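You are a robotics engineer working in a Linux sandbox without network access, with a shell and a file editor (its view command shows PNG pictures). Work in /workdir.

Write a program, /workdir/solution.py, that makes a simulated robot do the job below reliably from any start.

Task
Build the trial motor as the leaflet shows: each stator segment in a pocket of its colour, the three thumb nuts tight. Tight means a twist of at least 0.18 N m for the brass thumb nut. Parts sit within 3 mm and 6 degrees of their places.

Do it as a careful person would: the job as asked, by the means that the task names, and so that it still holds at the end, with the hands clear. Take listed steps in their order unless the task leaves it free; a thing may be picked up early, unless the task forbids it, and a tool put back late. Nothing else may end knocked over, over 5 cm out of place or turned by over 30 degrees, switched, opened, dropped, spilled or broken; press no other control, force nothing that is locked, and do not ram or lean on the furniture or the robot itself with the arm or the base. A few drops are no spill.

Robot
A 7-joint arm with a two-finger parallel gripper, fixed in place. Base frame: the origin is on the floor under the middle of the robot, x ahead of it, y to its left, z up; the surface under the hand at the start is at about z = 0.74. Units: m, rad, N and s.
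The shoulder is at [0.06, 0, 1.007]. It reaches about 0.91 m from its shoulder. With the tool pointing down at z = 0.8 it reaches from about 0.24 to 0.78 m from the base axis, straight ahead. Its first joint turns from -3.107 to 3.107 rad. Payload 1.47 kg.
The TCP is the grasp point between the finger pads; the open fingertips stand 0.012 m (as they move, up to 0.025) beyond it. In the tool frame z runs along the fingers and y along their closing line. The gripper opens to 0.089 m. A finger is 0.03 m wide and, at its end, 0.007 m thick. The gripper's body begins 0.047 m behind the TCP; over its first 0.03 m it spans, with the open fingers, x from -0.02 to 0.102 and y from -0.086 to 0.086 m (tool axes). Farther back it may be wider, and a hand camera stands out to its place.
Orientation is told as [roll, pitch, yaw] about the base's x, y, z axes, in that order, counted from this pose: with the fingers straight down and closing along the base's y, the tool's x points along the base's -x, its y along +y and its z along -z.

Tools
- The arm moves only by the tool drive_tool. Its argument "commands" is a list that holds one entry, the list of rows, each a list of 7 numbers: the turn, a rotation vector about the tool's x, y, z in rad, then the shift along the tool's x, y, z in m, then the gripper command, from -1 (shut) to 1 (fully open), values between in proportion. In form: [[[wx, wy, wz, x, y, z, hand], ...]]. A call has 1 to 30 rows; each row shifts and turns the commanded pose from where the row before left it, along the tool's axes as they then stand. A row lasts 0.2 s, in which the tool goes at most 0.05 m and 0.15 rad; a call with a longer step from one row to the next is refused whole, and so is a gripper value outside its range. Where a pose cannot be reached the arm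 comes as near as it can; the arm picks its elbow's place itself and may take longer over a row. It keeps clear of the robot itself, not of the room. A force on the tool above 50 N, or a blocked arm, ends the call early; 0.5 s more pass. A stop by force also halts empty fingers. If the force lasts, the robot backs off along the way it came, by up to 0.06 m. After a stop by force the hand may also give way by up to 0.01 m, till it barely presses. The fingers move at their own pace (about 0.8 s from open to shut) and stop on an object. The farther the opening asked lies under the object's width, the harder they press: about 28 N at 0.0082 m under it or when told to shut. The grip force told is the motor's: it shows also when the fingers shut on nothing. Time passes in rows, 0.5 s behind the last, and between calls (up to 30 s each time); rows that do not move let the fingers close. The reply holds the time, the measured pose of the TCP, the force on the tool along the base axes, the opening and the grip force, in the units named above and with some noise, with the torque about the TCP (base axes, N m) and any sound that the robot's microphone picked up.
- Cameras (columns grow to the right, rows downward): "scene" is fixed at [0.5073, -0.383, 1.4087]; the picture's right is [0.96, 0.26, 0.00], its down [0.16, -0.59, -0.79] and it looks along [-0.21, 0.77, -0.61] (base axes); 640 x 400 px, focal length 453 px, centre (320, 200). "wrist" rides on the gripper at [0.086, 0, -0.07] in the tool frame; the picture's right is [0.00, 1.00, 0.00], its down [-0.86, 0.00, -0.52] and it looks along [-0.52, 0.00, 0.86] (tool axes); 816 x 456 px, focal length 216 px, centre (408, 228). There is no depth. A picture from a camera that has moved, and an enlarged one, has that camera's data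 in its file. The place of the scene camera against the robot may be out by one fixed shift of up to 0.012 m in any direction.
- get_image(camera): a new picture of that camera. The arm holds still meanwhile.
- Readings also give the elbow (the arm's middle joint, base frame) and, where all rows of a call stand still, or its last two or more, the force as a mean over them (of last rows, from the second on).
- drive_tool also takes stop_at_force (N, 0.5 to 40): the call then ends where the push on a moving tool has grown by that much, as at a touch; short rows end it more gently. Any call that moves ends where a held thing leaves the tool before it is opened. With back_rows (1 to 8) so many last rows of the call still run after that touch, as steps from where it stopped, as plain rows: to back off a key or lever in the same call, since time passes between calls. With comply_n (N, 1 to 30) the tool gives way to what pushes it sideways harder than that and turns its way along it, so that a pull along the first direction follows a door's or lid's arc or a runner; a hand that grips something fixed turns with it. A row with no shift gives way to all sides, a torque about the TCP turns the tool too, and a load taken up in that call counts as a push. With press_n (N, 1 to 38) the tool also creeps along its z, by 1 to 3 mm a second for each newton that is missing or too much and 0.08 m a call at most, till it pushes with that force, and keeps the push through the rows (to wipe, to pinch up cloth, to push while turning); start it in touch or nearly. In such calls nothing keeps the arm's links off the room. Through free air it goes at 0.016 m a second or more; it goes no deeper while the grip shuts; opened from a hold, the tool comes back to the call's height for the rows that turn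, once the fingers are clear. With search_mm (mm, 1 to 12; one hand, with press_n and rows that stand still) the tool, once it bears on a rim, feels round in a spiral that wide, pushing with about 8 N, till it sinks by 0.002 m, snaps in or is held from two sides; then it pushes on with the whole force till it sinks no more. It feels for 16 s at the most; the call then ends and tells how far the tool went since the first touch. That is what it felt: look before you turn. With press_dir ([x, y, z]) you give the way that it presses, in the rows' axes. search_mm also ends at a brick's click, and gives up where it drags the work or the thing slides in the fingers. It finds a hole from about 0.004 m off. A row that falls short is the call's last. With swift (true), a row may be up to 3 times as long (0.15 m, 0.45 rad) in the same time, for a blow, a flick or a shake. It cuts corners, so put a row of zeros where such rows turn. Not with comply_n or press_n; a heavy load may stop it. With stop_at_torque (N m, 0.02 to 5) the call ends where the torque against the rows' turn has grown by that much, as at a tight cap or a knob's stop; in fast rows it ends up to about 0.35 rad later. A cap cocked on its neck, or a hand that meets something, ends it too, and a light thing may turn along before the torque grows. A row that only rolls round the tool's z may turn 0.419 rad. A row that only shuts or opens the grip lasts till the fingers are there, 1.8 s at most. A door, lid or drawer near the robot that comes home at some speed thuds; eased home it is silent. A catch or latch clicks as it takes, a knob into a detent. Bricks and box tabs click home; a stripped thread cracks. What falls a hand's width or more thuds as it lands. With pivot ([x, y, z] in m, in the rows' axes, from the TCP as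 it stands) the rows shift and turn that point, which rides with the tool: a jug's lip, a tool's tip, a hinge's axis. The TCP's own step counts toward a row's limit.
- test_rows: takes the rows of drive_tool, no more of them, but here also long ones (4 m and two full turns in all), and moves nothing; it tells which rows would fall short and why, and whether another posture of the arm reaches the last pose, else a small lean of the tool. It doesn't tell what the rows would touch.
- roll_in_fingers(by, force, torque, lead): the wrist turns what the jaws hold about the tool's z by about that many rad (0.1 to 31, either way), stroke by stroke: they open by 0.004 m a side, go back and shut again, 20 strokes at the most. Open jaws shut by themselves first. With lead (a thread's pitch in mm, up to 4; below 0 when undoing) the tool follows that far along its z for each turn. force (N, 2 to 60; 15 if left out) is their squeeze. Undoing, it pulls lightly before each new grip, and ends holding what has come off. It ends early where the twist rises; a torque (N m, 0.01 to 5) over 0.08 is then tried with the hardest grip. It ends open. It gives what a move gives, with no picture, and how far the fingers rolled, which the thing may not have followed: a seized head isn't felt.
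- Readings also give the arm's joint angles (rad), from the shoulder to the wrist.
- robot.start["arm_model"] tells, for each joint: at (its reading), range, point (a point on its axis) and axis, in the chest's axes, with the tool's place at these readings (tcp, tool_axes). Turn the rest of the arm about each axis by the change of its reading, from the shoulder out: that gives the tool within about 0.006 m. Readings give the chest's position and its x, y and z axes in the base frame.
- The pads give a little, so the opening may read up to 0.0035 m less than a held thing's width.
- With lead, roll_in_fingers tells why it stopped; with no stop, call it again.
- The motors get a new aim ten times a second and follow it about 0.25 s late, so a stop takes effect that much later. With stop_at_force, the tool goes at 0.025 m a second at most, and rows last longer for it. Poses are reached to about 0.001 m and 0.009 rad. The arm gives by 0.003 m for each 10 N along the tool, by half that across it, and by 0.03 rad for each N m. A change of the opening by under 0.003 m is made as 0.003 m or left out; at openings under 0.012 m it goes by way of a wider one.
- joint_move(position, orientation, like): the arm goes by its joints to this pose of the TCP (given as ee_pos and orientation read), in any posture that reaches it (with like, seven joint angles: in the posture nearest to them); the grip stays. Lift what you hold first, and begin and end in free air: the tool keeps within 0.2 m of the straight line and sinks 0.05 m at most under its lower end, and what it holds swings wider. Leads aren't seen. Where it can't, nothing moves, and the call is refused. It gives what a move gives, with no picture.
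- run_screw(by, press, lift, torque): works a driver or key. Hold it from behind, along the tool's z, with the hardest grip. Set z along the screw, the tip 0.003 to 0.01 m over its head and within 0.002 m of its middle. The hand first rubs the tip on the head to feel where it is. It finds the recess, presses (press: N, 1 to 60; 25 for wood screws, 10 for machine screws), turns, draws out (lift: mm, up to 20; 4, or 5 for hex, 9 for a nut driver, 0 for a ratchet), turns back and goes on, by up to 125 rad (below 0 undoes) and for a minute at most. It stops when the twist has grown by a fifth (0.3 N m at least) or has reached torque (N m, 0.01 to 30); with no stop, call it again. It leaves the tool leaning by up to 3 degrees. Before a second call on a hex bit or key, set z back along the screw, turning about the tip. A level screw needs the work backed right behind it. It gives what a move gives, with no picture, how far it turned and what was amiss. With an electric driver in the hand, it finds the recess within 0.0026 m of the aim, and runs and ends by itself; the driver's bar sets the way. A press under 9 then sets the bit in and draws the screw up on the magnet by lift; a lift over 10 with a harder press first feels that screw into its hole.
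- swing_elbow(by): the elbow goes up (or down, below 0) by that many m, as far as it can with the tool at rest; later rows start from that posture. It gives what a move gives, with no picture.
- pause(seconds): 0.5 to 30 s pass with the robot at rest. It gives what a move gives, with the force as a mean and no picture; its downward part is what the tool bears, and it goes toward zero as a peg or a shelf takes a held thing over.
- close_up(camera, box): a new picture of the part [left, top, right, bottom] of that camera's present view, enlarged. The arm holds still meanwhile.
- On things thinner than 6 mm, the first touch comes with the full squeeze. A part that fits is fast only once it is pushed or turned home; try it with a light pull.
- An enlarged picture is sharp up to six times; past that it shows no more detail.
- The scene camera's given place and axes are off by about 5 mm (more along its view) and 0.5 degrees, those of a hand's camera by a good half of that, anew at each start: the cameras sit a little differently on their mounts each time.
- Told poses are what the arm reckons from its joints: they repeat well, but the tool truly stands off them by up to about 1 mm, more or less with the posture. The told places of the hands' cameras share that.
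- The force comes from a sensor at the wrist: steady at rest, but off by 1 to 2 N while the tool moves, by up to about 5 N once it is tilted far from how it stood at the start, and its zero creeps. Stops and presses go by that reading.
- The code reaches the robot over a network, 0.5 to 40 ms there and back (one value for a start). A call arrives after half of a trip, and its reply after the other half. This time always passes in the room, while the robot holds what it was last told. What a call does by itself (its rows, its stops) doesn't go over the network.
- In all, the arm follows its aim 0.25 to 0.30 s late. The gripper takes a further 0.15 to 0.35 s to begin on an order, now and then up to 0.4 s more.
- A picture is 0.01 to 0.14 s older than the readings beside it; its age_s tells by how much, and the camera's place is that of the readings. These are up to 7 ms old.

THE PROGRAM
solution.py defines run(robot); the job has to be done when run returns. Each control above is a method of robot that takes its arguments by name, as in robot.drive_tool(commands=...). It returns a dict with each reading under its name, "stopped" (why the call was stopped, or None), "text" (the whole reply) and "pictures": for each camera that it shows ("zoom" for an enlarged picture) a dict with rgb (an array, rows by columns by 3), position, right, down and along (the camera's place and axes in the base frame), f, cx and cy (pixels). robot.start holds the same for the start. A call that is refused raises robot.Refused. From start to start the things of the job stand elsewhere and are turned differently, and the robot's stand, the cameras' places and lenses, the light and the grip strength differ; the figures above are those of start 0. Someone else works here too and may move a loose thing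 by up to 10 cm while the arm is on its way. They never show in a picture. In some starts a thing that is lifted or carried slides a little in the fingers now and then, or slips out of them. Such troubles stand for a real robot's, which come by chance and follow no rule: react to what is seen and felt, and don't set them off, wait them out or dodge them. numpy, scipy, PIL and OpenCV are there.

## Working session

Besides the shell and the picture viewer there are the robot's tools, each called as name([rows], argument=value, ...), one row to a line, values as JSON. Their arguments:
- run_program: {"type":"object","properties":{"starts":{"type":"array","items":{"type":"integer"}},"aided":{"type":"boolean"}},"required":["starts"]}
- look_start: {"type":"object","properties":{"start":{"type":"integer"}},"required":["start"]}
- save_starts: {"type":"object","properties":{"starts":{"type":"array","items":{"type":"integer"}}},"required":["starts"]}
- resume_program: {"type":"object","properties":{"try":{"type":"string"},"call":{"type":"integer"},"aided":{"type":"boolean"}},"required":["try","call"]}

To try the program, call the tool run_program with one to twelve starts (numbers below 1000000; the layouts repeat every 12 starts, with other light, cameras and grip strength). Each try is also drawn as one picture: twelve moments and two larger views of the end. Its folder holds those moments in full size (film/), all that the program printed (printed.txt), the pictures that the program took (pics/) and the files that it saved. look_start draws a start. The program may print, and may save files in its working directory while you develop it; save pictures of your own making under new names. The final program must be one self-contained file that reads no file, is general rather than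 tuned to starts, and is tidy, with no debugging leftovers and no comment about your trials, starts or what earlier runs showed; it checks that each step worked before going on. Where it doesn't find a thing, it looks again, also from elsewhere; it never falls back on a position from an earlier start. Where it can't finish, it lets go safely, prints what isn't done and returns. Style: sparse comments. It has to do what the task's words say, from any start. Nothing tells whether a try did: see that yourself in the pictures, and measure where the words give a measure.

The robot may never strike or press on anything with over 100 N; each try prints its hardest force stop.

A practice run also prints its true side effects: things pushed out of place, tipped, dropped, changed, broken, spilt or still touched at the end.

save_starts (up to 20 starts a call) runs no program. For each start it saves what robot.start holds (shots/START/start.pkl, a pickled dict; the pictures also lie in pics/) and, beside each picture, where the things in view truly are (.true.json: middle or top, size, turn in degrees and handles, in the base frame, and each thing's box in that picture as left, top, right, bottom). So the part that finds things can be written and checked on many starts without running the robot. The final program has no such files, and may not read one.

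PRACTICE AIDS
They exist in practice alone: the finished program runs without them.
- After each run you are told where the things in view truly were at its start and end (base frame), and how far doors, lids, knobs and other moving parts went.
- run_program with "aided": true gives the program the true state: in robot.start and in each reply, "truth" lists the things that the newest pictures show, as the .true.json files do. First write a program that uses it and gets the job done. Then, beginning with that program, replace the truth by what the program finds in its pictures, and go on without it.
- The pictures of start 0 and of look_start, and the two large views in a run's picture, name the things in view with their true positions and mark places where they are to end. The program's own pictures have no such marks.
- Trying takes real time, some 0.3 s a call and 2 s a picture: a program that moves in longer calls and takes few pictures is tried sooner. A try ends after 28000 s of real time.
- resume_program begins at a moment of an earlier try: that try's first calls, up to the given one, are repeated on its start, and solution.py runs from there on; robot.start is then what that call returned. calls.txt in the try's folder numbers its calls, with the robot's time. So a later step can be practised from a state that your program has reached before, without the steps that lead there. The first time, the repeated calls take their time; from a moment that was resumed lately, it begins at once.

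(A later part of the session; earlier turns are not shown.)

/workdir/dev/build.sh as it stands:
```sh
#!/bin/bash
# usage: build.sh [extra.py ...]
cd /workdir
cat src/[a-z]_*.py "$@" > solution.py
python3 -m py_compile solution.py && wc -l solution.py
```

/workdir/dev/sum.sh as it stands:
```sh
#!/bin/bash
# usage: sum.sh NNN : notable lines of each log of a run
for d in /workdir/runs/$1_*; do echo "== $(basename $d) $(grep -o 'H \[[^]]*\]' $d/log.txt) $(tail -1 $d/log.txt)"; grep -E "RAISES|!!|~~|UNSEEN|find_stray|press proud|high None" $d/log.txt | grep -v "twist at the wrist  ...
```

```bash
cd /workdir && cat src/g_bench.py; cat dev/log.py
```

```text
# ---------------------------------------------------------------- the bench

SURVEY_BOX = [190, 16, 626, 260]
TABLE_COLOUR = np.array([75, 135, 95])
PLATE_HALF, RIM_TOP = .09, .044


@dataclass
class Load:
    """A part in the hand, with its pose in the tool frame and how far it may have slid from there."""
    kind: Kind
    held: Pose
    grasp: Grasp
    slide: float = .012


class Bench:
    """Knows what stands where on the table, and moves the hand clear of it."""

    def __init__(self, robot):
        self.robot, self.arm = robot, Arm(robot)
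        self.mount, self.gain, self.table = np.zeros(6), 1., TABLE_GUESS
        self.housing = self.plate = self.studs = self.leaflet = self.load = self.lost = self.before = None
        self.loose, self.stands, self.built, self.known_top, self.may_lie = [], [], [], [], set()

    def obstacles(self, without=None):
        clouds = [p.points for p in self.loose + self.stands + self.built if p is not without]
        if self.studs:
            clouds += [self.studs(HOUSING_BODY), self.plate(PLATE_BODY)]
        if self.leaflet:
            clouds.append(self.leaflet(LEAFLET_BODY))
        return np.vstack(clouds + [np.zeros((1, 3))])

    def gap(self, pose, width, points):
        """The room between the arm's end and the points."""
        points = points[norm(points - pose.p) < .5]
        links = cdist(self.arm.links(pose), points).min(initial=1.) - LINK_RADIUS
        return min(box_gap(pose.inv()(points), hand_boxes(width)), links)

    def passes(self, pose, points, floor):
        width = max(self.arm.width, self.arm.asked)
        if lowest(pose, hand_boxes(width)) < self.table + floor:
            return False
        if self.load:
            at, body = pose @ self.load.held, self.load.kind.body
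            box = np.array([[body.min(0), body.max(0)]])
            if lowest(at, box) < self.table + floor or box_gap(at.inv()(points), box) < .014:
                return False
        return self.gap(pose, width, points) > .014

    def drive(self, path):
        self.expect_free(self.arm.glide(path))

    def expect_free(self, stopped):
        self.check_hold(stopped)
        if stopped:
            raise Trouble(f'the arm was stopped: {stopped}')

    def check_hold(self, stopped=None):
        load, arm = self.load, self.arm
        if load and ('left the tool' in (stopped or '') or not load.grasp.inside and arm.width < load.grasp.width / 3):
            self.load, self.lost = None, arm.pose.p
            raise Trouble(f'the {load.kind.name} has left the fingers')

    def travel(self, goal, floor=.06):
        """Goes up, round and down to the goal, no higher than the things on the way ask."""
        arm, points = self.arm, self.obstacles()
        distance, angle = apart(arm.pose, goal)
        if not self.load and (distance > .1 or angle > .5):
            self.unwind()
        arm.resync()
        way, need = arm.swing(arm.aim, goal), []
        for pose in way:
            while pose.p[2] < self.table + .42 and not self.passes(arm.drawn_in(pose), points, floor):
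                pose = pose + .008 * UP
            need.append(pose.p[2])
        need = maximum_filter1d(need, 3)
        level = np.minimum(np.maximum.accumulate(need), np.maximum.accumulate(need[::-1])[::-1])
        way = [arm.drawn_in(pose + (z - pose.p[2]) * UP) for pose, z in zip(way, level)]
        path = straight(arm.aim, way[0]) + way[:1]
        for a, b in zip(way, way[1:]):
            path += straight(a, b, .048, .145)
        self.drive(path + way[-1:] + straight(way[-1], goal) + [goal])

    def rise(self, height):
        """Lifts the empty hand straight up."""
        arm = self.arm
        arm.resync()
        goal = arm.drawn_in(arm.aim + height * UP)
        for _ in range(3):
            stopped = arm.follow(straight(arm.aim, goal, .02) + [goal])
            if 'left the tool' not in (stopped or ''):
                return self.expect_free(stopped)

    def rise_to(self, height):
        if self.arm.pose.p[2] < self.table + height - .005:
            self.rise(self.table + height - self.arm.pose.p[2])

    def unwind(self):
        if self.arm.awry():
            try:
                self.rise_to(.29)
            except Trouble:
                if self.arm.pose.p[2] < self.table + .2:
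                    raise
            self.arm.straighten()

    def settle(self, goal):
        self.expect_free(self.arm.settle(goal))

    def view(self, point, zoom):
        return self.screened(View(self.arm.picture(point, zoom), self.mount, self.gain))

    def screened(self, view):
        width = self.load.grasp.width if self.load and self.load.grasp.inside else self.arm.width
        view.screens = [(self.arm.pose.inv(), lo - .0007, hi + .0007) for lo, hi in hand_boxes(width)[:8]]
        return view

    def overlook(self, p, side):
        """Takes a wide picture of a place from above."""
        arm = self.arm
        yaw = arm.azimuth(p) - side * TAU / 4
        self.travel(arm.drawn_in(Pose(p * FLAT + (self.table + .2) * UP - .05 * heading(yaw), hand(yaw))), .13)
        return self.view(p, 1.4)

    def sweep(self, radius, height, side=1.):
        """Takes pictures of the whole table in reach."""
        arm, views = self.arm, []
        azimuths = np.linspace(-.5, 1.75, 8) if side > 0 else np.linspace(-.4, 1.8, 8)
        for az in azimuths[::1 if arm.azimuth(arm.pose.p) < .6 else -1]:
            self.travel(Pose(arm.around(az, radius, self.table + height), hand(az - side * TAU / 4)), .13)
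            picture = self.robot.close_up(camera='wrist', box=SURVEY_BOX)['pictures']['zoom']
            views.append(self.screened(View(picture, self.mount, self.gain)))
        return views

    def explore(self):
        """Finds the housing, the leaflet and the parts, and calibrates the camera on the way."""
        arm, self.mount, self.table = self.arm, np.zeros(6), TABLE_GUESS
        twist = arm.reply['joint angles'][6]
        start = Pose(arm.aim.p * FLAT + max(arm.aim.p[2], self.table + .3) * UP, rot(.15 * twist * UP) @ arm.aim.R)
        self.drive(straight(arm.aim, start))
        for radius, side in ((.56, 1), (.46, -1), (.62, -1)):
            views = self.sweep(radius, .31, side)
            self.balance(views)
            found = [p for v in views for p in self.housings(v)]
            if found:
                break
        else:
            raise Hopeless('the housing is not found')
        self.housing = max(found, key=lambda p: p.score).pose
        self.leaflet = find_leaflet(views, self.housing, arm.azimuth(self.housing.p))
        self.measure_housing()
        for view in views:
            view.remount(self.mount)
        self.leaflet = find_leaflet(views, self.housing, arm.azimuth(self.housing.p))
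        self.take_stock(views)

    def balance(self, views):
        greens = np.vstack([v.img[v.masks['table']][::20, :3] for v in views])
        change = TABLE_COLOUR / np.median(greens, 0) if len(greens) else np.ones(3)
        self.gain = self.gain * change
        for view in views:
            view.recolour(change)

    def housings(self, view):
        kind = KINDS['housing']
        for _, deepest, length in blobs(view, view.masks['pale'], self.table + RIM_TOP):
            if kind.looks.lengths[0] < length < kind.looks.lengths[1]:
                score, pose = match_housing(view, deepest * FLAT + self.table * UP, np.radians(kind.looks.turns), .016)
                if score > kind.looks.good:
                    yield Part(kind, upright(pose.p, pose.yaw), score)

    def measure_housing(self):
        arm, views = self.arm, []
        middle = self.housing.p + .04 * UP
        stations = [(-2.5, .04, 0, .2), (-1.15, .16, .35, .18), (0, .04, 0, .2), (1.15, -.02, -.35, .2), (2.5, .04, 0, .2)]
        for turn, back, lean, height in stations[::1 if arm.polar(arm.pose)[5] > 0 else -1]:
            yaw = arm.azimuth(middle) + turn
            R = hand(yaw, -lean)
            self.travel(Pose(middle + height * UP + back * heading(yaw) - R @ CAMERA_AT, R), .125)
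            views.append(self.view(middle, 1.7))
        self.mount, self.housing = calibrate(views, self.housing, FLAT + UP)
        self.find_studs(views)
        self.table = self.housing.p[2]
        self.table = self.touch(self.studs(.06 * heading(TAU / 6) + RIM_TOP * UP), self.studs.yaw + TAU / 6) - RIM_TOP
        self.mount, self.housing = calibrate(views, upright(self.housing.p * FLAT + self.table * UP, self.housing.yaw), FLAT)
        self.find_studs(views)
        self.pockets = [upright(self.housing(POCKET_RADIUS * heading(a)), self.housing.yaw + a - TAU / 4) for a in NINTHS]
        marks = self.housing(.0605 * heading(NINTHS) + RIM_TOP * UP)
        paint = np.median([v.colours(v.project(marks))[:, :3] for v in views], 0)
        self.colours = [max(PAINT, key=lambda c: rgb @ PAINT[c][:3]) for rgb in paint]
        if any(self.colours.count(c) != 3 for c in PAINT):
            raise Trouble('the colours of the pockets are not clear')

    def find_studs(self, views):
        def best(outline, yaws):
            poses = [upright(self.housing.p, a) for a in yaws]
            return max(poses, key=lambda pose: sum(v.search(outline, [pose], 0, step)[0] for v in views))
        step = .5 * MM
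        self.studs = best(stud_outline, self.housing.yaw + TAU / 18 + NINTHS[:3])
        step = 2 * MM
        self.plate = best(plate_outline, np.radians(np.arange(0, 90, 1.5)))

    def touch(self, point, radial):
        """Feels the height of a surface with the closed fingertips."""
        arm = self.arm
        yaw = arm.azimuth(point) + wrap(radial + TAU / 4 - arm.azimuth(point), np.pi)
        over = Pose(point + (tip(0) + .008) * UP, hand(yaw))
        arm.asked = 0.
        self.travel(over, .125)
        self.settle(over)
        if not arm.feel(over + -.016 * UP, 4):
            raise Trouble('the housing is not felt')
        height = arm.pose.p[2] - tip(0)
        self.drive(straight(arm.aim, over + .07 * UP))
        return height

    def fixture_views(self, stations):
        self.arm.asked, views = OPEN, []
        for pose in stations:
            self.travel(pose)
            self.settle(pose)
            views.append(self.view(self.housing.p + .04 * UP, 1.6))
        return views

    def remember_fixture(self):
        """Keeps two pictures of the motor from above, against which a part that falls on it will show."""
        R = hand(self.arm.azimuth(self.housing.p) - np.copysign(1.2, self.arm.polar(self.arm.pose)[5]), .2)
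        stations = [Pose(self.housing.p + .3 * UP + R @ (side * EY - CAMERA_AT), R) for side in (-.06, .06)]
        self.before = (stations, self.fixture_views(stations))

    def find_stray(self, name):
        """Looks for a part that lies on the motor or its plate."""
        kind, (stations, before) = KINDS[name], self.before
        views, reach = self.fixture_views(stations), PLATE_HALF + .03

        def over_plate(P):
            return abs(self.plate.inv()(P)[..., :2]).max(-1) < reach + kind.height
        known = np.vstack([p.points for p in self.loose] + [np.zeros((0, 3))])
        news = [novelty(a, b, self.table + .04, over_plate) * (b.masks['mirror'] | ~b.masks['table']) * b.clear_of(known)
                for a, b in zip(before, views)]
        across = np.arange(-reach, reach, .004)
        grid = self.plate(np.stack(np.meshgrid(across, across, np.arange(.015, .15, .004)), -1).reshape(-1, len(across), 3))
        blurred = [cv2.GaussianBlur(m.astype(np.float32), (0, 0), .6 * kind.radius / v.pixel(self.housing.p))
                   for m, v in zip(news, views)]
        start = grid.reshape(-1, 3)[np.prod([v.colours(v.project(grid), m) for m, v in zip(blurred, views)], 0).argmax()]
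        others = ('neutral', 'mirror', 'copper') if name in PAINT else ('copper',) if name == 'nut' else ('neutral',)
        colours = kind.looks.masks + others
        maps = [.8 * m + .6 * np.any([v.masks[c] for c in colours], 0) - .8 for m, v in zip(news, views)]
        area, pose = fit_body(views, maps, kind.body, start, self.table - MM)
        return stray_part(name, pose) if area > max(.1 * kind.radius ** 2, 30 * MM ** 2) else None

    def on_fixture(self, p):
        if abs(self.plate.inv()(p)[:2]).max() < PLATE_HALF:
            return True
        if self.leaflet:
            x, y, _ = self.leaflet.inv()(p)
            return abs(x) < LEAFLET_WIDTH / 2 + .005 and y > -.005
        return False

    def may_stand(self, p):
        return .24 < norm((p - self.arm.shoulder)[:2]) < .97 and not self.on_fixture(p)

    def missing(self, name, parts=()):
        return KINDS[name].count - sum(p.kind.name == name for p in [*self.built, *parts])

    def dropped_parts(self, view, standing, wanted):
        """Looks for parts in any attitude in what the motor and the standing parts leave unexplained."""
        kinds = [k for name in self.may_lie if self.missing(name) for k in [KINDS[name], *FALLEN.get(name, ())]]
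        sure = [p for p in standing if p.score > .78] + self.stands
        taken = np.vstack([self.studs(HOUSING_BODY), self.plate(PLATE_BODY)] + [p.points for p in sure])
        return detect(view, self.table, kinds, lambda p: wanted(p) and norm((taken - p)[:, :2]).min() > .006,
                      view.clear_of(taken))

    def take_stock(self, views):
        """Makes the list of loose parts anew from pictures of the whole table."""
        def best(found):
            kept = []
            for part in sorted(found, key=lambda p: (-p.rank, p.slant / 3 - p.score)):
                if self.missing(part.kind.name, kept) and not any(overlap(part, other) for other in kept):
                    kept.append(part)
            return kept
        found = [p for v in views for p in detect(v, self.table, [KINDS['stand']] + AT_FIRST_SIGHT, self.may_stand)]
        standing = best(found)
        self.may_lie |= {k.name for k in LOOSE if self.missing(k.name, standing)}
        kept = best(found + [p for v in views for p in self.dropped_parts(v, standing, self.may_stand)])
        self.stands = [p for p in kept if not p.kind.grasps] or self.stands
        self.loose = [p for p in kept if p.kind.grasps]
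        self.known_top += [p.pose.p for p in kept if p.score > .75 and not p.kind.rest]

    def notice(self, view, near, within):
        """Brings the list of loose parts up to date round a place, and gives those that the picture shows."""
        def wanted(p):
            return norm((p - near)[:2]) < within and self.may_stand(p)
        for part in self.loose[:]:
            top = part.points[part.kind.body[:, 2] > min(part.kind.looks.face, part.kind.height) - .006]
            shown = view.shows(top)
            bare = view.colours(view.project(top), view.masks['table'].astype(np.float32))[shown]
            if shown.mean() > .6 and wanted(part.pose.p) and bare.mean() > .85:
                self.loose.remove(part)
        found, seen = detect(view, self.table, [k for k in AT_FIRST_SIGHT if self.missing(k.name)], wanted), []
        for part in sorted(found + self.dropped_parts(view, found, wanted), key=lambda p: (-p.rank, -p.score)):
            clash = [other for other in self.loose + self.stands if overlap(part, other)]
            if not any(other in seen or other.rank > part.rank + MM for other in clash):
                self.loose = [other for other in self.loose if other not in clash] + [part]
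                seen.append(part)
        return seen


def overlap(a, b):
    """Whether two finds claim the same room."""
    if norm((a.pose.p - b.pose.p)[:2]) > a.kind.radius + b.kind.radius:
        return False
    small, large = sorted((a, b), key=lambda p: p.kind.radius)
    if a.kind.name != b.kind.name and small.score > .85 and norm(a.pose.p - b.pose.p) > .03:
        return False
    return norm((large.points - small.pose.p)[:, :2]).min() < max(.004, .6 * min(small.kind.radius, .02))




# ---- dev logging
import time as _time
np.set_printoptions(suppress=True,precision=1,linewidth=200)
_NAMES={'bearing':'bearing','red':'red st','yellow':'yellow st','blue':'blue st','rotor':'magnet','ring':'terminal','spacer':'spacer','shield':'shield','nut':'nut'}
_LOG=open('log.txt','w'); _TR=open('trace.txt','w')
def _p(*a): print(*a,file=_LOG,flush=True)
class _R:
    def __init__(s,r): s.r=r; s.start=r.start; s.Refused=r.Refused; s.n=0; s.truth=[]; s.t=0
    def __getattr__(s,k):
        f=getattr(s.r,k)
        def g(**a):
            d=f(**a); s.n+=1; s.t=d.get('t',s.t)
            if k=='close_up': s.truth=d.get('truth',[])
            st=d.get('stopped')
            if k!='close_up' and 'ee_pos' in d: print('#%d %.1f %s'%(s.n,s.t,k[:5]),len(a.get('commands',[[]])[0]),np.array(d['ee_pos'])*1e3,np.degrees(d['orientation']),'F',np.array(d['wrist_force']),'T',np.array(d['ft_torque'])*100,'w%.1f g%.0f'%(d['gripper_width']*1e3,d['gripper_force']),'q',' '.join('%.2f'%x for x in d['joint angles']),(st or '')[:200],file=_TR,flush=True)
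            if st and 'changed by as much' not in st: _p('   !! #%d'%s.n,k,st[:110])
            for l in d['text'].split('\n'):
                if any(w in l.lower() for w in ('sound','heard','short','thud','click','crack')): _p('   ~~ #%d'%s.n,l[:150])
            if k=='joint_move': _p('   joint_move #%d'%s.n,np.round(d['joint angles'],1))
            if k=='roll_in_fingers': _p('   roll',d.get('fingers rolled'),d.get('strokes'),np.array(d['ee_pos'])*1e3)
            return d
        return g
def _true(job,name,p):
    c=[t for t in job.robot.truth if _NAMES.get(name.split()[-1],'?') in t['name']]
    if not c: return ''
    t=min(c,key=lambda t:norm(np.array(t['centre'])-p)); e=(np.array(t['centre'])-p)*1e3
    return 'true-est %s yaw %s tilt %s'%(e,t['yaw'],t['tilt']) if norm(e)<60 else ''
def _mid(kind,pose): return pose((kind.body.min(0)+kind.body.max(0))/2)
def _wrap(cls,name,after):
    f=getattr(cls,name)
    def g(s,*a,**k):
        t=_time.process_time(); before=s.load.held if s.load else None
        try: r=f(s,*a,**k)
        except Trouble as e: _p('#%d t%.0f %s RAISES %s'%(s.robot.n,s.robot.t,name,e),s.arm.pose.p*1e3,'w%.1f'%(s.arm.width*1e3)); raise
        m=after(s,r,before,*a)
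        if m is not None: _p('#%d t%.0f %s'%(s.robot.n,s.robot.t,name),m)
        return r
    setattr(cls,name,g)
def _ix(p): return FALLEN[p.kind.name].index(p.kind) if p.kind in FALLEN.get(p.kind.name,()) else -1
def _pl(s,p): return '%s%d(%d,%d)'%(p.kind.name[:3]+('/%d/'%_ix(p) if p.kind.rest else ''),p.score*100,p.pose.p[0]*1e3,p.pose.p[1]*1e3)
def _q(s): return np.round(s.arm.reply['joint angles'],1)[[2,4,6]]
_wrap(Bench,'measure_housing',lambda s,r,b:'mount %s H %s %.1f studs %.1f plate %.1f %s CAL=%s'%(s.mount*1e3,s.housing.p*1e3,np.degrees(s.housing.yaw),np.degrees(s.studs.yaw),np.degrees(s.plate.yaw),''.join(c[0] for c in s.colours),np.round(np.r_[s.mount,s.housing.p,s.housing.yaw,s.gain],5).tolist()))
_wrap(Bench,'touch',lambda s,r,b,p,a:'%.1f expected %.1f'%(r*1e3,p[2]*1e3))
_wrap(Bench,'take_stock',lambda s,r,b,v:'%d '%len(s.loose)+' '.join(_pl(s,p) for p in s.loose+s.stands)+(' leaflet %s'%(s.leaflet.p*1e3) if s.leaflet else ' NO LEAFLET'))
_wrap(Bench,'notice',lambda s,r,b,*a:' '.join(_pl(s,p) for p in r)+' | %d'%len(s.loose))
_wrap(Handling,'approach',lambda s,r,b,*a:'%s lean %.2f tw %.1f cost %.1f open %.0f suits %d rights %s %s'%(_pl(s,r[0]),(r[0].pose@r[1].pose).tilt,s.arm.polar(r[0].pose@r[1].pose)[5],r[1].cost,r[1].opening*1e3,r[1].suits,r[1].rights,_true(s,r[0].kind.name,_mid(r[0].kind,r[0].pose))))
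_wrap(Handling,'take',lambda s,r,b,*a:'w%.1f F%s q%s'%(s.arm.width*1e3,s.arm.force,_q(s)))
_wrap(Handling,'put_down',lambda s,r,b:_pl(s,s.loose[-1])+' q%s'%_q(s))
_SC=[]
_refine=refine
def refine(*a,**k):
    r=_refine(*a,**k); _SC.append(r[0]); return r
def _sc(n=2):
    r=' '.join('%.2f'%x for x in _SC[-n:]); return r
def _clr(cls,name):
    f=getattr(cls,name)
    def g(*a): _SC.clear(); return f(*a)
    setattr(cls,name,g)
_clr(Handling,'measure_load'); _clr(Job,'inspect')
_wrap(Handling,'measure_load',lambda s,r,b,m:'%s %s d%s r%s w%.1f %s'%('' if r else 'UNSEEN','%.2f>%.2f'%(_SC[0],max(_SC)),(s.load.held.p-b.p)*1e3,np.degrees(rotvec(s.load.held.R@b.R.T)),s.arm.width*1e3,_true(s,s.load.kind.name,_mid(s.load.kind,s.arm.pose@s.load.held))))
_wrap(Job,'foot',lambda s,r,b:'%.1f F%s'%(r*1e3,s.arm.force))
_wrap(Job,'push',lambda s,r,b,g,l:'left %.1f w%.1f'%((s.arm.pose.p[2]-g[2])*1e3,s.arm.width*1e3))
_wrap(Job,'press',lambda s,r,b,f,seat,force,*a:'proud %.1f %s %.0fN'%(r*1e3,f.kind,force))
_wrap(Job,'turn',lambda s,r,b,*a:'%s'%(r and round(r,1)))
_wrap(Job,'inspect',lambda s,r,b,f,seat:'%s %.2f high %s %s'%(f.kind,max(_SC),r and '%.1f'%(r*1e3),_true(s,f.kind,_mid(KINDS[f.kind],seat))))
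_fb=fit_body
def fit_body(v,m,b,st,fl):
    r=_fb(v,m,b,st,fl); _p('   fit area %.0f start %s tilt %.0f'%(r[0]*1e6,st*1e3,np.degrees(np.arccos(r[1].R[2,2])))); return r
_wrap(Bench,'find_stray',lambda s,r,b,n:'none' if r is None else '%s size %s %s'%(r.pose.p*1e3,np.ptp(r.kind.body,axis=0)*1e3,_true(s,n,_mid(r.kind,r.pose))))
import json as _json
def _P(p): return None if p is None else np.r_[p.p,rotvec(p.R)].round(6).tolist()
def _U(v): return None if v is None else Pose(np.array(v[:3]),rot(v[3:]))
def _dump(s):
    L=lambda ps:[(p.kind.name,_ix(p),_P(p.pose)) for p in ps]
    d=dict(mount=s.mount.tolist(),gain=np.array(s.gain).tolist(),table=float(s.table),poses=[_P(x) for x in (s.housing,s.plate,s.studs,s.leaflet)],pockets=[_P(x) for x in s.pockets],colours=s.colours,loose=L(s.loose),stands=L(s.stands),built=L(s.built),top=np.round(s.known_top,3).tolist(),lie=list(s.may_lie),asked=float(s.arm.asked))
    open('states.txt','a').write('%d %s\n'%(s.robot.n,_json.dumps(d)))
def _restore(s):
    d=STATE; L=lambda ps:[Part(KINDS[n] if i<0 else FALLEN[n][i],_U(v)) for n,i,v in ps]
    s.mount,s.gain,s.table=np.array(d['mount']),np.array(d['gain']),d['table']; s.housing,s.plate,s.studs,s.leaflet=map(_U,d['poses'])
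    s.pockets=[_U(x) for x in d['pockets']]; s.colours=d['colours']; s.loose,s.stands,s.built=L(d['loose']),L(d['stands']),L(d['built'])
    s.known_top=[np.array(x) for x in d['top']]; s.may_lie=set(d['lie']); s.arm.asked=d['asked']
_mp=Job.mount_part
def _mount(s):
    _dump(s); _p('#%d ---- %s'%(s.robot.n,s.left[0].kind))
    if len(s.built)>=STOP_AFTER: raise SystemExit
    try: return _mp(s)
    except Exception as e:
        if not isinstance(e,(Trouble,Hopeless)):
            import traceback; _p('RAISES EXC',traceback.format_exc())
        raise
Job.mount_part=_mount
STATE=None; STOP_AFTER=99; FIRST=0
_run=run
def run(robot):
    t=_time.process_time()
    r=_R(robot); r.n=FIRST
    if STATE:
        r.start['pictures']['wrist']={'f':215.6,'cx':408.,'cy':228.}; Job.explore=_restore
    try: _run(r)
    except SystemExit: pass
    finally: _p('cpu %.0f'%(_time.process_time()-t))
```

```bash
cd /workdir && dev/build.sh dev/log.py
```

```text
2107 solution.py
```

run_program(starts=[1056,1049,1057,1058,1059,1060,1061,1062])

```text
start 1056: the program ran to its end; ended at 1904 s after 804 calls; force stops 0; side effects: none; picture: runs/067_start1056/film.png
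truly, at the start (base frame, m): trial motor housing middle [0.308, 0.449, 0.794], turned -45.0 degrees; red stator segment middle [0.45, 0.518, 0.762], turned -33.0 degrees; yellow stator segment middle [0.125, 0.451, 0.762], turned -56.0 degrees; blue stator segment middle [0.125, 0.668, 0.762], turned -125.0 degrees; red stator segment middle [0.214, 0.609, 0.762], turned -87.0 degrees; yellow stator segment middle [0.214, 0.704, 0.762], turned -6.0 degrees; blue stator segment middle [-0.052, 0.567, 0.762], turned -65.0 degrees; red stator segment middle [0.091, 0.533, 0.762], turned 35.0 degrees; yellow stator segment middle [0.347, 0.639, 0.762], turned -59.0 degrees; blue stator segment middle [0.052, 0.685, 0.762], turned -120.0 degrees; motor bearing middle [0.02, 0.504, 0.748], turned 162.0 degrees; motor bearing middle [0.237, 0.367, 0.748], turned 118.0 degrees; magnet rotor middle [0.629, 0.214, 0.799], turned 55.0 degrees; terminal ring middle [0.337, 0.265, 0.749], turned 153.0 degrees; three-armed end shield middle [0.506, 0.388, 0.749], turned 25.0 degrees; white spacer middle [0.463, 0.162, 0.748], turned 165.0 degrees
truly, at the end (base frame, m): trial motor housing middle [0.308, 0.449, 0.794], turned -45.0 degrees; red stator segment middle [0.336, 0.478, 0.792], turned -45.0 degrees; yellow stator segment middle [0.341, 0.425, 0.792], turned -125.0 degrees; blue stator segment middle [0.284, 0.483, 0.792], turned 35.0 degrees; red stator segment middle [0.318, 0.41, 0.792], turned -165.0 degrees; yellow stator segment middle [0.311, 0.489, 0.792], turned -5.0 degrees; blue stator segment middle [0.348, 0.453, 0.792], turned -86.0 degrees; red stator segment middle [0.268, 0.459, 0.792], turned 75.0 degrees; yellow stator segment middle [0.271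, 0.432, 0.792], turned 116.0 degrees; blue stator segment middle [0.29, 0.412, 0.792], turned 155.0 degrees; motor bearing middle [0.308, 0.449, 0.852], turned 135.0 degrees; magnet rotor middle [0.308, 0.449, 0.819], turned 99.0 degrees; terminal ring middle [0.298, 0.441, 0.822], turned -165.0 degrees; three-armed end shield middle [0.305, 0.462, 0.843], turned 75.0 degrees; white spacer middle [0.347, 0.394, 0.826], turned -167.0 degrees; white spacer middle [0.24, 0.443, 0.826], turned -38.0 degrees
Trying again, as the yellow has left the fingers.
Trying again, as the blue has left the fingers.
Trying again, as the blue has left the fingers.
Trying again, as the blue has left the fingers.
Trying again, as the spacer does not go into its seat.
The motor is built, and its nuts are tight.

start 1049: the program ran to its end; ended at 2128 s after 884 calls; force stops 0; side effects: none; picture: runs/067_start1049/film.png
truly, at the start (base frame, m): trial motor housing middle [0.449, 0.449, 0.794], turned -45.0 degrees; red stator segment middle [0.292, 0.51, 0.762], turned 128.0 degrees; yellow stator segment middle [0.173, 0.702, 0.762], turned 10.0 degrees; blue stator segment middle [0.401, 0.794, 0.762], turned 98.0 degrees; red stator segment middle [0.106, 0.622, 0.762], turned 162.0 degrees; yellow stator segment middle [0.337, 0.619, 0.762], turned 100.0 degrees; blue stator segment middle [0.476, 0.64, 0.762], turned -105.0 degrees; red stator segment middle [0.35, 0.386, 0.762], turned 20.0 degrees; yellow stator segment middle [0.324, 0.722, 0.762], turned 125.0 degrees; blue stator segment middle [0.126, 0.536, 0.762], turned -103.0 degrees; motor bearing middle [0.253, 0.399, 0.748], turned 95.0 degrees; motor bearing middle [0.361, 0.291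, 0.748], turned -135.0 degrees; magnet rotor middle [0.853, 0.196, 0.764], turned -125.0 degrees; terminal ring middle [0.555, 0.22, 0.749], turned 35.0 degrees; three-armed end shield middle [0.708, 0.354, 0.749], turned 36.0 degrees; white spacer middle [0.706, 0.142, 0.748], turned -103.0 degrees
truly, at the end (base frame, m): trial motor housing middle [0.449, 0.449, 0.794], turned -45.0 degrees; red stator segment middle [0.478, 0.478, 0.792], turned -45.0 degrees; yellow stator segment middle [0.453, 0.49, 0.792], turned -5.0 degrees; blue stator segment middle [0.432, 0.412, 0.792], turned 155.0 degrees; red stator segment middle [0.459, 0.41, 0.792], turned -165.0 degrees; yellow stator segment middle [0.413, 0.432, 0.792], turned 115.0 degrees; blue stator segment middle [0.426, 0.483, 0.792], turned 34.0 degrees; red stator segment middle [0.41, 0.46, 0.792], turned 75.0 degrees; yellow stator segment middle [0.482, 0.426, 0.792], turned -125.0 degrees; blue stator segment middle [0.49, 0.452, 0.792], turned -84.0 degrees; motor bearing middle [0.45, 0.449, 0.852], turned 88.0 degrees; magnet rotor middle [0.449, 0.449, 0.819], turned -26.0 degrees; terminal ring middle [0.447, 0.462, 0.822], turned 75.0 degrees; three-armed end shield middle [0.447, 0.462, 0.843], turned 75.0 degrees; white spacer middle [0.488, 0.394, 0.826], turned 26.0 degrees; white spacer middle [0.478, 0.51, 0.826], turned -68.0 degrees
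Trying again, as the bearing is not between the fingers.
Trying again, as the bearing has left the fingers.
Trying again, as the blue has left the fingers.
Trying again, as the blue has left the fingers.
Trying again, as the blue has left the fingers.
Trying again, as the blue has left the fingers.
Trying again, as the nut has left the fingers.
The motor is built, and its nuts are tight.

start 1057: the program ran to its end; ended at 1650 s after 663 calls; force stops 0; side effects: none; picture: runs/067_start1057/film.png
truly, at the start (base frame, m): trial motor housing middle [0.535, 0.15, 0.794], turned -90.0 degrees; red stator segment middle [0.42, 0.212, 0.762], turned -99.0 degrees; yellow stator segment middle [0.383, 0.305, 0.762], turned -13.0 degrees; blue stator segment middle [0.502, 0.421, 0.762], turned -105.0 degrees; red stator segment middle [0.569, 0.39, 0.762], turned 73.0 degrees; yellow stator segment middle [0.426, 0.424, 0.762], turned -61.0 degrees; blue stator segment middle [0.607, 0.588, 0.762], turned 0.0 degrees; red stator segment middle [0.411, 0.585, 0.762], turned -130.0 degrees; yellow stator segment middle [0.461, 0.318, 0.762], turned -121.0 degrees; blue stator segment middle [0.653, 0.437, 0.762], turned 59.0 degrees; motor bearing middle [0.645, 0.244, 0.748], turned 135.0 degrees; motor bearing middle [0.339, 0.195, 0.748], turned 38.0 degrees; magnet rotor middle [0.811, -0.165, 0.799], turned -84.0 degrees; terminal ring middle [0.392, 0.06, 0.749], turned 0.0 degrees; three-armed end shield middle [0.58, -0.021, 0.749], turned -162.0 degrees; white spacer middle [0.648, -0.147, 0.748], turned 160.0 degrees
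truly, at the end (base frame, m): trial motor housing middle [0.535, 0.15, 0.794], turned -90.0 degrees; red stator segment middle [0.576, 0.15, 0.792], turned -90.0 degrees; yellow stator segment middle [0.542, 0.109, 0.792], turned -170.0 degrees; blue stator segment middle [0.566, 0.124, 0.792], turned -130.0 degrees; red stator segment middle [0.514, 0.186, 0.792], turned 30.0 degrees; yellow stator segment middle [0.566, 0.176, 0.792], turned -50.0 degrees; blue stator segment middle [0.497, 0.136, 0.792], turned 111.0 degrees; red stator segment middle [0.514, 0.114, 0.792], turned 150.0 degrees; blue stator segment middle [0.542, 0.19, 0.792], turned -10.0 degrees; motor bearing middle [0.535, 0.15, 0.852], turned 131.0 degrees; magnet rotor middle [0.535, 0.15, 0.819], turned -63.0 degrees; terminal ring middle [0.541, 0.16, 0.822], turned 30.0 degrees; three-armed end shield middle [0.541, 0.138, 0.843], turned -90.0 degrees; white spacer middle [0.598, 0.173, 0.826], turned -171.0 degrees; white spacer middle [0.524, 0.083, 0.826], turned 23.0 degrees; brass thumb nut middle [0.523, 0.084, 0.848], turned 13.0 degrees
The motor is built, and its nuts are tight.

start 1058: the program ran to its end; ended at 2106 s after 856 calls; force stops 0; side effects: none; picture: runs/067_start1058/film.png
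truly, at the start (base frame, m): trial motor housing middle [0.535, 0.1, 0.794], turned -90.0 degrees; red stator segment middle [0.366, 0.419, 0.762], turned 145.0 degrees; yellow stator segment middle [0.513, -0.013, 0.762], turned -9.0 degrees; blue stator segment middle [0.616, 0.497, 0.762], turned 85.0 degrees; red stator segment middle [0.671, 0.002, 0.762], turned 11.0 degrees; yellow stator segment middle [0.571, 0.215, 0.762], turned -71.0 degrees; blue stator segment middle [0.73, 0.344, 0.762], turned 114.0 degrees; red stator segment middle [0.691, 0.253, 0.762], turned 108.0 degrees; yellow stator segment middle [0.645, 0.155, 0.762], turned -159.0 degrees; blue stator segment middle [0.47, 0.323, 0.762], turned -43.0 degrees; motor bearing middle [0.464, 0.391, 0.748], turned -99.0 degrees; motor bearing middle [0.673, 0.068, 0.748], turned 46.0 degrees; magnet rotor middle [0.605, -0.379, 0.799], turned -174.0 degrees; terminal ring middle [0.394, -0.2, 0.749], turned 33.0 degrees; three-armed end shield middle [0.573, -0.133, 0.749], turned -92.0 degrees; white spacer middle [0.333, 0.032, 0.748], turned 121.0 degrees
truly, at the end (base frame, m): trial motor housing middle [0.535, 0.1, 0.794], turned -90.0 degrees; red stator segment middle [0.515, 0.064, 0.792], turned 150.0 degrees; yellow stator segment middle [0.497, 0.114, 0.792], turned 70.0 degrees; blue stator segment middle [0.542, 0.14, 0.792], turned -10.0 degrees; red stator segment middle [0.514, 0.135, 0.792], turned 30.0 degrees; blue stator segment middle [0.497, 0.086, 0.792], turned 110.0 degrees; red stator segment middle [0.576, 0.1, 0.792], turned -90.0 degrees; yellow stator segment middle [0.542, 0.059, 0.792], turned -170.0 degrees; blue stator segment middle [0.567, 0.073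, 0.792], turned -129.0 degrees; motor bearing middle [0.536, 0.1, 0.852], turned 51.0 degrees; magnet rotor middle [0.536, 0.1, 0.819], turned -132.0 degrees; terminal ring middle [0.541, 0.111, 0.822], turned 30.0 degrees; three-armed end shield middle [0.542, 0.088, 0.843], turned -90.0 degrees; white spacer middle [0.484, 0.142, 0.826], turned 132.0 degrees; brass thumb nut middle [0.484, 0.143, 0.848], turned -109.0 degrees; brass thumb nut middle [0.523, 0.034, 0.848], turned -64.0 degrees
Trying again, as the yellow has left the fingers.
Trying again, as the blue has left the fingers.
Trying again, as the blue is not between the fingers.
Trying again, as the spacer has left the fingers.
Trying again, as the nut has left the fingers.
Trying again, as the nut has left the fingers.
Trying again, as the nut has left the fingers.
The motor is built, and its nuts are tight.

start 1059: the program ran to its end; ended at 1678 s after 655 calls; force stops 0; side effects: none; picture: runs/067_start1059/film.png
truly, at the start (base frame, m): trial motor housing middle [0.343, 0.414, 0.794], turned -45.0 degrees; red stator segment middle [0.237, 0.575, 0.762], turned -95.0 degrees; yellow stator segment middle [0.164, 0.405, 0.762], turned 5.0 degrees; blue stator segment middle [0.303, 0.651, 0.762], turned -120.0 degrees; red stator segment middle [0.015, 0.536, 0.762], turned -1.0 degrees; yellow stator segment middle [0.161, 0.664, 0.762], turned -103.0 degrees; blue stator segment middle [0.101, 0.598, 0.762], turned 105.0 degrees; red stator segment middle [0.049, 0.678, 0.762], turned 76.0 degrees; yellow stator segment middle [0.422, 0.539, 0.762], turned 176.0 degrees; blue stator segment middle [0.196, 0.719, 0.762], turned -165.0 degrees; motor bearing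 middle [0.37, 0.571, 0.748], turned -39.0 degrees; motor bearing middle [0.223, 0.275, 0.748], turned 78.0 degrees; magnet rotor middle [0.542, 0.034, 0.799], turned -17.0 degrees; terminal ring middle [0.448, 0.214, 0.749], turned 51.0 degrees; three-armed end shield middle [0.542, 0.337, 0.749], turned -137.0 degrees; white spacer middle [0.601, 0.132, 0.748], turned 35.0 degrees
truly, at the end (base frame, m): trial motor housing middle [0.343, 0.414, 0.794], turned -45.0 degrees; red stator segment middle [0.354, 0.374, 0.792], turned -166.0 degrees; yellow stator segment middle [0.346, 0.454, 0.792], turned -5.0 degrees; blue stator segment middle [0.383, 0.417, 0.792], turned -86.0 degrees; red stator segment middle [0.371, 0.442, 0.792], turned -45.0 degrees; yellow stator segment middle [0.376, 0.39, 0.792], turned -125.0 degrees; blue stator segment middle [0.319, 0.447, 0.792], turned 35.0 degrees; red stator segment middle [0.304, 0.424, 0.792], turned 75.0 degrees; yellow stator segment middle [0.306, 0.396, 0.792], turned 115.0 degrees; blue stator segment middle [0.326, 0.376, 0.792], turned 155.0 degrees; motor bearing middle [0.344, 0.414, 0.852], turned 79.0 degrees; magnet rotor middle [0.343, 0.414, 0.819], turned 42.0 degrees; terminal ring middle [0.341, 0.426, 0.822], turned 75.0 degrees; three-armed end shield middle [0.334, 0.405, 0.843], turned -164.0 degrees; white spacer middle [0.371, 0.474, 0.826], turned 100.0 degrees; white spacer middle [0.382, 0.358, 0.826], turned -37.0 degrees
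Trying again, as the yellow has left the fingers.
The motor is built, and its nuts are tight.

start 1060: the program ran to its end; ended at 1619 s after 669 calls; force stops 0; side effects: none; picture: runs/067_start1060/film.png
truly, at the start (base frame, m): trial motor housing middle [0.484, 0.343, 0.794], turned -45.0 degrees; red stator segment middle [0.339, 0.413, 0.762], turned -72.0 degrees; yellow stator segment middle [0.213, 0.519, 0.762], turned -130.0 degrees; blue stator segment middle [0.324, 0.263, 0.762], turned -44.0 degrees; red stator segment middle [0.603, 0.466, 0.762], turned -136.0 degrees; yellow stator segment middle [0.193, 0.459, 0.762], turned -129.0 degrees; blue stator segment middle [0.103, 0.446, 0.762], turned 134.0 degrees; red stator segment middle [0.368, 0.565, 0.762], turned -141.0 degrees; yellow stator segment middle [0.49, 0.516, 0.762], turned 56.0 degrees; blue stator segment middle [0.324, 0.609, 0.762], turned 2.0 degrees; motor bearing middle [0.569, 0.418, 0.748], turned -106.0 degrees; motor bearing middle [0.386, 0.46, 0.748], turned 59.0 degrees; magnet rotor middle [0.874, 0.324, 0.799], turned -164.0 degrees; terminal ring middle [0.542, 0.129, 0.749], turned -55.0 degrees; three-armed end shield middle [0.704, 0.262, 0.749], turned -62.0 degrees; white spacer middle [0.724, -0.041, 0.748], turned -99.0 degrees
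truly, at the end (base frame, m): trial motor housing middle [0.484, 0.343, 0.794], turned -45.0 degrees; red stator segment middle [0.513, 0.372, 0.792], turned -45.0 degrees; yellow stator segment middle [0.518, 0.319, 0.792], turned -126.0 degrees; blue stator segment middle [0.525, 0.346, 0.792], turned -85.0 degrees; red stator segment middle [0.446, 0.353, 0.792], turned 75.0 degrees; yellow stator segment middle [0.447, 0.325, 0.792], turned 114.0 degrees; blue stator segment middle [0.467, 0.307, 0.792], turned 155.0 degrees; red stator segment middle [0.495, 0.304, 0.792], turned -165.0 degrees; yellow stator segment middle [0.488, 0.384, 0.792], turned -4.0 degrees; blue stator segment middle [0.461, 0.377, 0.792], turned 35.0 degrees; motor bearing middle [0.485, 0.343, 0.852], turned -101.0 degrees; magnet rotor middle [0.485, 0.344, 0.819], turned -136.0 degrees; terminal ring middle [0.496, 0.339, 0.822], turned -45.0 degrees; three-armed end shield middle [0.497, 0.339, 0.843], turned -45.0 degrees; white spacer middle [0.513, 0.404, 0.826], turned -55.0 degrees; white spacer middle [0.523, 0.289, 0.826], turned 114.0 degrees
The motor is built, and its nuts are tight.

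start 1061: the program ran to its end; ended at 2250 s after 1085 calls; force stops 0; side effects: tm nut on the floor; picture: runs/067_start1061/film.png
truly, at the start (base frame, m): trial motor housing middle [0.449, 0.449, 0.794], turned -45.0 degrees; red stator segment middle [0.292, 0.51, 0.762], turned 128.0 degrees; yellow stator segment middle [0.173, 0.702, 0.762], turned 10.0 degrees; blue stator segment middle [0.401, 0.794, 0.762], turned 98.0 degrees; red stator segment middle [0.106, 0.622, 0.762], turned 162.0 degrees; yellow stator segment middle [0.337, 0.619, 0.762], turned 100.0 degrees; blue stator segment middle [0.476, 0.64, 0.762], turned -105.0 degrees; red stator segment middle [0.35, 0.386, 0.762], turned 20.0 degrees; yellow stator segment middle [0.324, 0.722, 0.762], turned 125.0 degrees; blue stator segment middle [0.126, 0.536, 0.762], turned -103.0 degrees; motor bearing middle [0.253, 0.399, 0.748], turned 95.0 degrees; motor bearing middle [0.361, 0.291, 0.748], turned -135.0 degrees; magnet rotor middle [0.853, 0.196, 0.764], turned -125.0 degrees; terminal ring middle [0.555, 0.22, 0.749], turned 35.0 degrees; three-armed end shield middle [0.708, 0.354, 0.749], turned 36.0 degrees; white spacer middle [0.651, 0.143, 0.748], turned -12.0 degrees
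truly, at the end (base frame, m): trial motor housing middle [0.449, 0.449, 0.794], turned -45.0 degrees; yellow stator segment middle [0.453, 0.489, 0.792], turned -5.0 degrees; blue stator segment middle [0.425, 0.482, 0.792], turned 35.0 degrees; red stator segment middle [0.459, 0.409, 0.792], turned -164.0 degrees; yellow stator segment middle [0.412, 0.432, 0.792], turned 115.0 degrees; blue stator segment middle [0.432, 0.413, 0.792], turned 155.0 degrees; red stator segment middle [0.478, 0.478, 0.792], turned -46.0 degrees; yellow stator segment middle [0.483, 0.425, 0.792], turned -125.0 degrees; blue stator segment middle [0.49, 0.452, 0.792], turned -85.0 degrees; motor bearing middle [0.45, 0.45, 0.852], turned -18.0 degrees; magnet rotor middle [0.45, 0.45, 0.819], turned -26.0 degrees; terminal ring middle [0.447, 0.461, 0.822], turned 75.0 degrees; three-armed end shield middle [0.447, 0.462, 0.843], turned 75.0 degrees; white spacer middle [0.487, 0.395, 0.826], turned -73.0 degrees; brass thumb nut middle [0.487, 0.394, 0.848], turned 68.0 degrees; brass thumb nut middle [0.477, 0.51, 0.848], turned -46.0 degrees
Trying again, as the red has left the fingers.
Trying again, as the red has left the fingers.
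Trying again, as the red is not between the fingers.
Trying again, as the red has left the fingers.
Trying again, as the red has left the fingers.
Trying again, as the shield has left the fingers.
Trying again, as the shield does not go into its seat.
Trying again, as the bearing has left the fingers.
Trying again, as the bearing has left the fingers.
Trying again, as the nut has left the fingers.
Trying again, as the nut is not found in reach.
Stopped, as no nut part is found. Not done: nut, tightening the nuts and checking the shaft.

start 1062: the program ran to its end; ended at 1707 s after 669 calls; force stops 0; side effects: none; picture: runs/067_start1062/film.png
truly, at the start (base frame, m): trial motor housing middle [0.378, 0.449, 0.794], turned -45.0 degrees; red stator segment middle [0.221, 0.427, 0.762], turned -35.0 degrees; yellow stator segment middle [0.294, 0.251, 0.762], turned -129.0 degrees; blue stator segment middle [0.015, 0.661, 0.762], turned -30.0 degrees; red stator segment middle [0.333, 0.675, 0.762], turned 76.0 degrees; yellow stator segment middle [0.175, 0.39, 0.762], turned -96.0 degrees; blue stator segment middle [0.445, 0.589, 0.762], turned 31.0 degrees; red stator segment middle [0.16, 0.811, 0.762], turned 131.0 degrees; yellow stator segment middle [0.258, 0.725, 0.762], turned 5.0 degrees; blue stator segment middle [0.484, 0.542, 0.762], turned -9.0 degrees; motor bearing middle [0.281, 0.346, 0.748], turned -173.0 degrees; motor bearing middle [0.16, 0.53, 0.748], turned 113.0 degrees; magnet rotor middle [0.788, 0.199, 0.764], turned -119.0 degrees; terminal ring middle [0.431, 0.208, 0.749], turned -177.0 degrees; three-armed end shield middle [0.573, 0.37, 0.749], turned -73.0 degrees; white spacer middle [0.724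, 0.355, 0.748], turned -71.0 degrees
truly, at the end (base frame, m): trial motor housing middle [0.378, 0.449, 0.794], turned -45.0 degrees; red stator segment middle [0.408, 0.478, 0.792], turned -45.0 degrees; yellow stator segment middle [0.382, 0.49, 0.792], turned -5.0 degrees; blue stator segment middle [0.42, 0.453, 0.792], turned -85.0 degrees; red stator segment middle [0.338, 0.46, 0.792], turned 75.0 degrees; yellow stator segment middle [0.412, 0.425, 0.792], turned -125.0 degrees; blue stator segment middle [0.355, 0.483, 0.792], turned 35.0 degrees; red stator segment middle [0.389, 0.409, 0.792], turned -165.0 degrees; yellow stator segment middle [0.341, 0.432, 0.792], turned 115.0 degrees; blue stator segment middle [0.361, 0.412, 0.792], turned 155.0 degrees; motor bearing middle [0.379, 0.449, 0.852], turned 90.0 degrees; magnet rotor middle [0.379, 0.449, 0.819], turned -111.0 degrees; terminal ring middle [0.37, 0.441, 0.822], turned -165.0 degrees; three-armed end shield middle [0.391, 0.446, 0.843], turned -45.0 degrees; white spacer middle [0.407, 0.51, 0.826], turned -43.0 degrees; white spacer middle [0.416, 0.394, 0.826], turned -53.0 degrees
The motor is built, and its nuts are tight.
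```

```bash
cd /workdir && dev/sum.sh 067 150 12; grep -n "foot" runs/067_*/log.txt | awk -F'[ :]' '{print}' | grep -E "foot 2[0-9]\." | head -40
```

```text
== 067_start1049 H [449.8 448.8 739.7] cpu 98
#48 t113 take RAISES the bearing is not between the fingers [361.9 291.3 774.3] w48.4
#332 t587 inspect blue 0.12 high None 
== 067_start1056 H [308.1 449.8 740.1] cpu 71
#148 t250 inspect red 0.16 high None 
#173 t292 inspect yellow 0.11 high None 
== 067_start1057 H [534.8 150.  740.3] cpu 47
#246 t427 inspect blue 0.16 high None 
== 067_start1058 H [534.   99.2 739.6] cpu 78
#191 t319 inspect yellow 0.11 high None 
#200 t342 find_stray [596.7  45.  740.4] size [48.9 48.8 52.9] 
#319 t583 take RAISES the blue is not between the fingers [614.9 496.1 789.6] w46.0
   ~~ #729 out of reach, approached as far as the arm can: row 1 (row 1: joint 5, 7 at its end (1 is at the shoulder); short by 0.004 m and 0.035 rad)
== 067_start1059 H [343.6 414.1 740. ] cpu 58
#177 t301 inspect yellow 0.09 high None 
== 067_start1060 H [484.9 343.1 739.8] cpu 57
== 067_start1061 H [449.2 448.8 739.7] cpu 133
#126 t233 take RAISES the red is not between the fingers [291.8 509.5 801.5] w45.9
   ~~ #819 heard: thud
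   ~~ #820 heard: thud
#821 t1608 inspect nut 0.09 high None 
#1049 t2178 approach RAISES the nut is not found in reach [ 429.3 -156.1 1050.1] w88.8
== 067_start1062 H [378.9 449.  739.9] cpu 58
runs/067_start1049/log.txt:23:#75 t157 foot 27.4 F[-0.3  0.   0.3]
runs/067_start1049/log.txt:24:#75 t157 foot 27.4 F[-0.3  0.   0.3]
runs/067_start1049/log.txt:181:#545 t1022 foot 21.9 F[ 0.6  0.2 -3.9]
runs/067_start1056/log.txt:11:#59 t126 foot 27.2 F[0.  0.1 0. ]
runs/067_start1056/log.txt:12:#59 t126 foot 27.2 F[0.  0.1 0. ]
runs/067_start1057/log.txt:11:#55 t121 foot 22.3 F[ 0.  -0.2 -0.2]
runs/067_start1057/log.txt:12:#55 t121 foot 22.3 F[ 0.  -0.2 -0.2]
runs/067_start1057/log.txt:14:#60 t130 foot 26.0 F[ 0.  -0.4  0.3]
runs/067_start1057/log.txt:102:#342 t604 foot 21.1 F[-0.2 -0.3 -3.9]
runs/067_start1058/log.txt:12:#56 t123 foot 27.8 F[-0.1  0.6  0.5]
runs/067_start1058/log.txt:13:#56 t123 foot 27.8 F[-0.1  0.6  0.5]
runs/067_start1058/log.txt:130:#400 t734 foot 20.1 F[ 0.   0.3 -2.6]
runs/067_start1059/log.txt:12:#54 t123 foot 25.9 F[ 0.1 -0.3  0.2]
runs/067_start1059/log.txt:13:#54 t123 foot 25.9 F[ 0.1 -0.3  0.2]
runs/067_start1060/log.txt:11:#51 t120 foot 27.7 F[ 0.8 -0.2 -0.4]
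runs/067_start1060/log.txt:12:#51 t120 foot 27.7 F[ 0.8 -0.2 -0.4]
runs/067_start1060/log.txt:96:#329 t573 foot 20.2 F[ 1.   0.  -4.9]
runs/067_start1061/log.txt:12:#55 t125 foot 27.9 F[0.2 0.  0.1]
runs/067_start1061/log.txt:13:#55 t125 foot 27.9 F[0.2 0.  0.1]
runs/067_start1061/log.txt:164:#479 t906 foot 20.4 F[-0.2 -0.2 -3.6]
runs/067_start1062/log.txt:11:#51 t126 foot 27.2 F[0.  0.5 0.5]
runs/067_start1062/log.txt:12:#51 t126 foot 27.2 F[0.  0.5 0.5]
runs/067_start1062/log.txt:113:#346 t644 foot 25.1 F[ 1.7 -2.   3.2]
```

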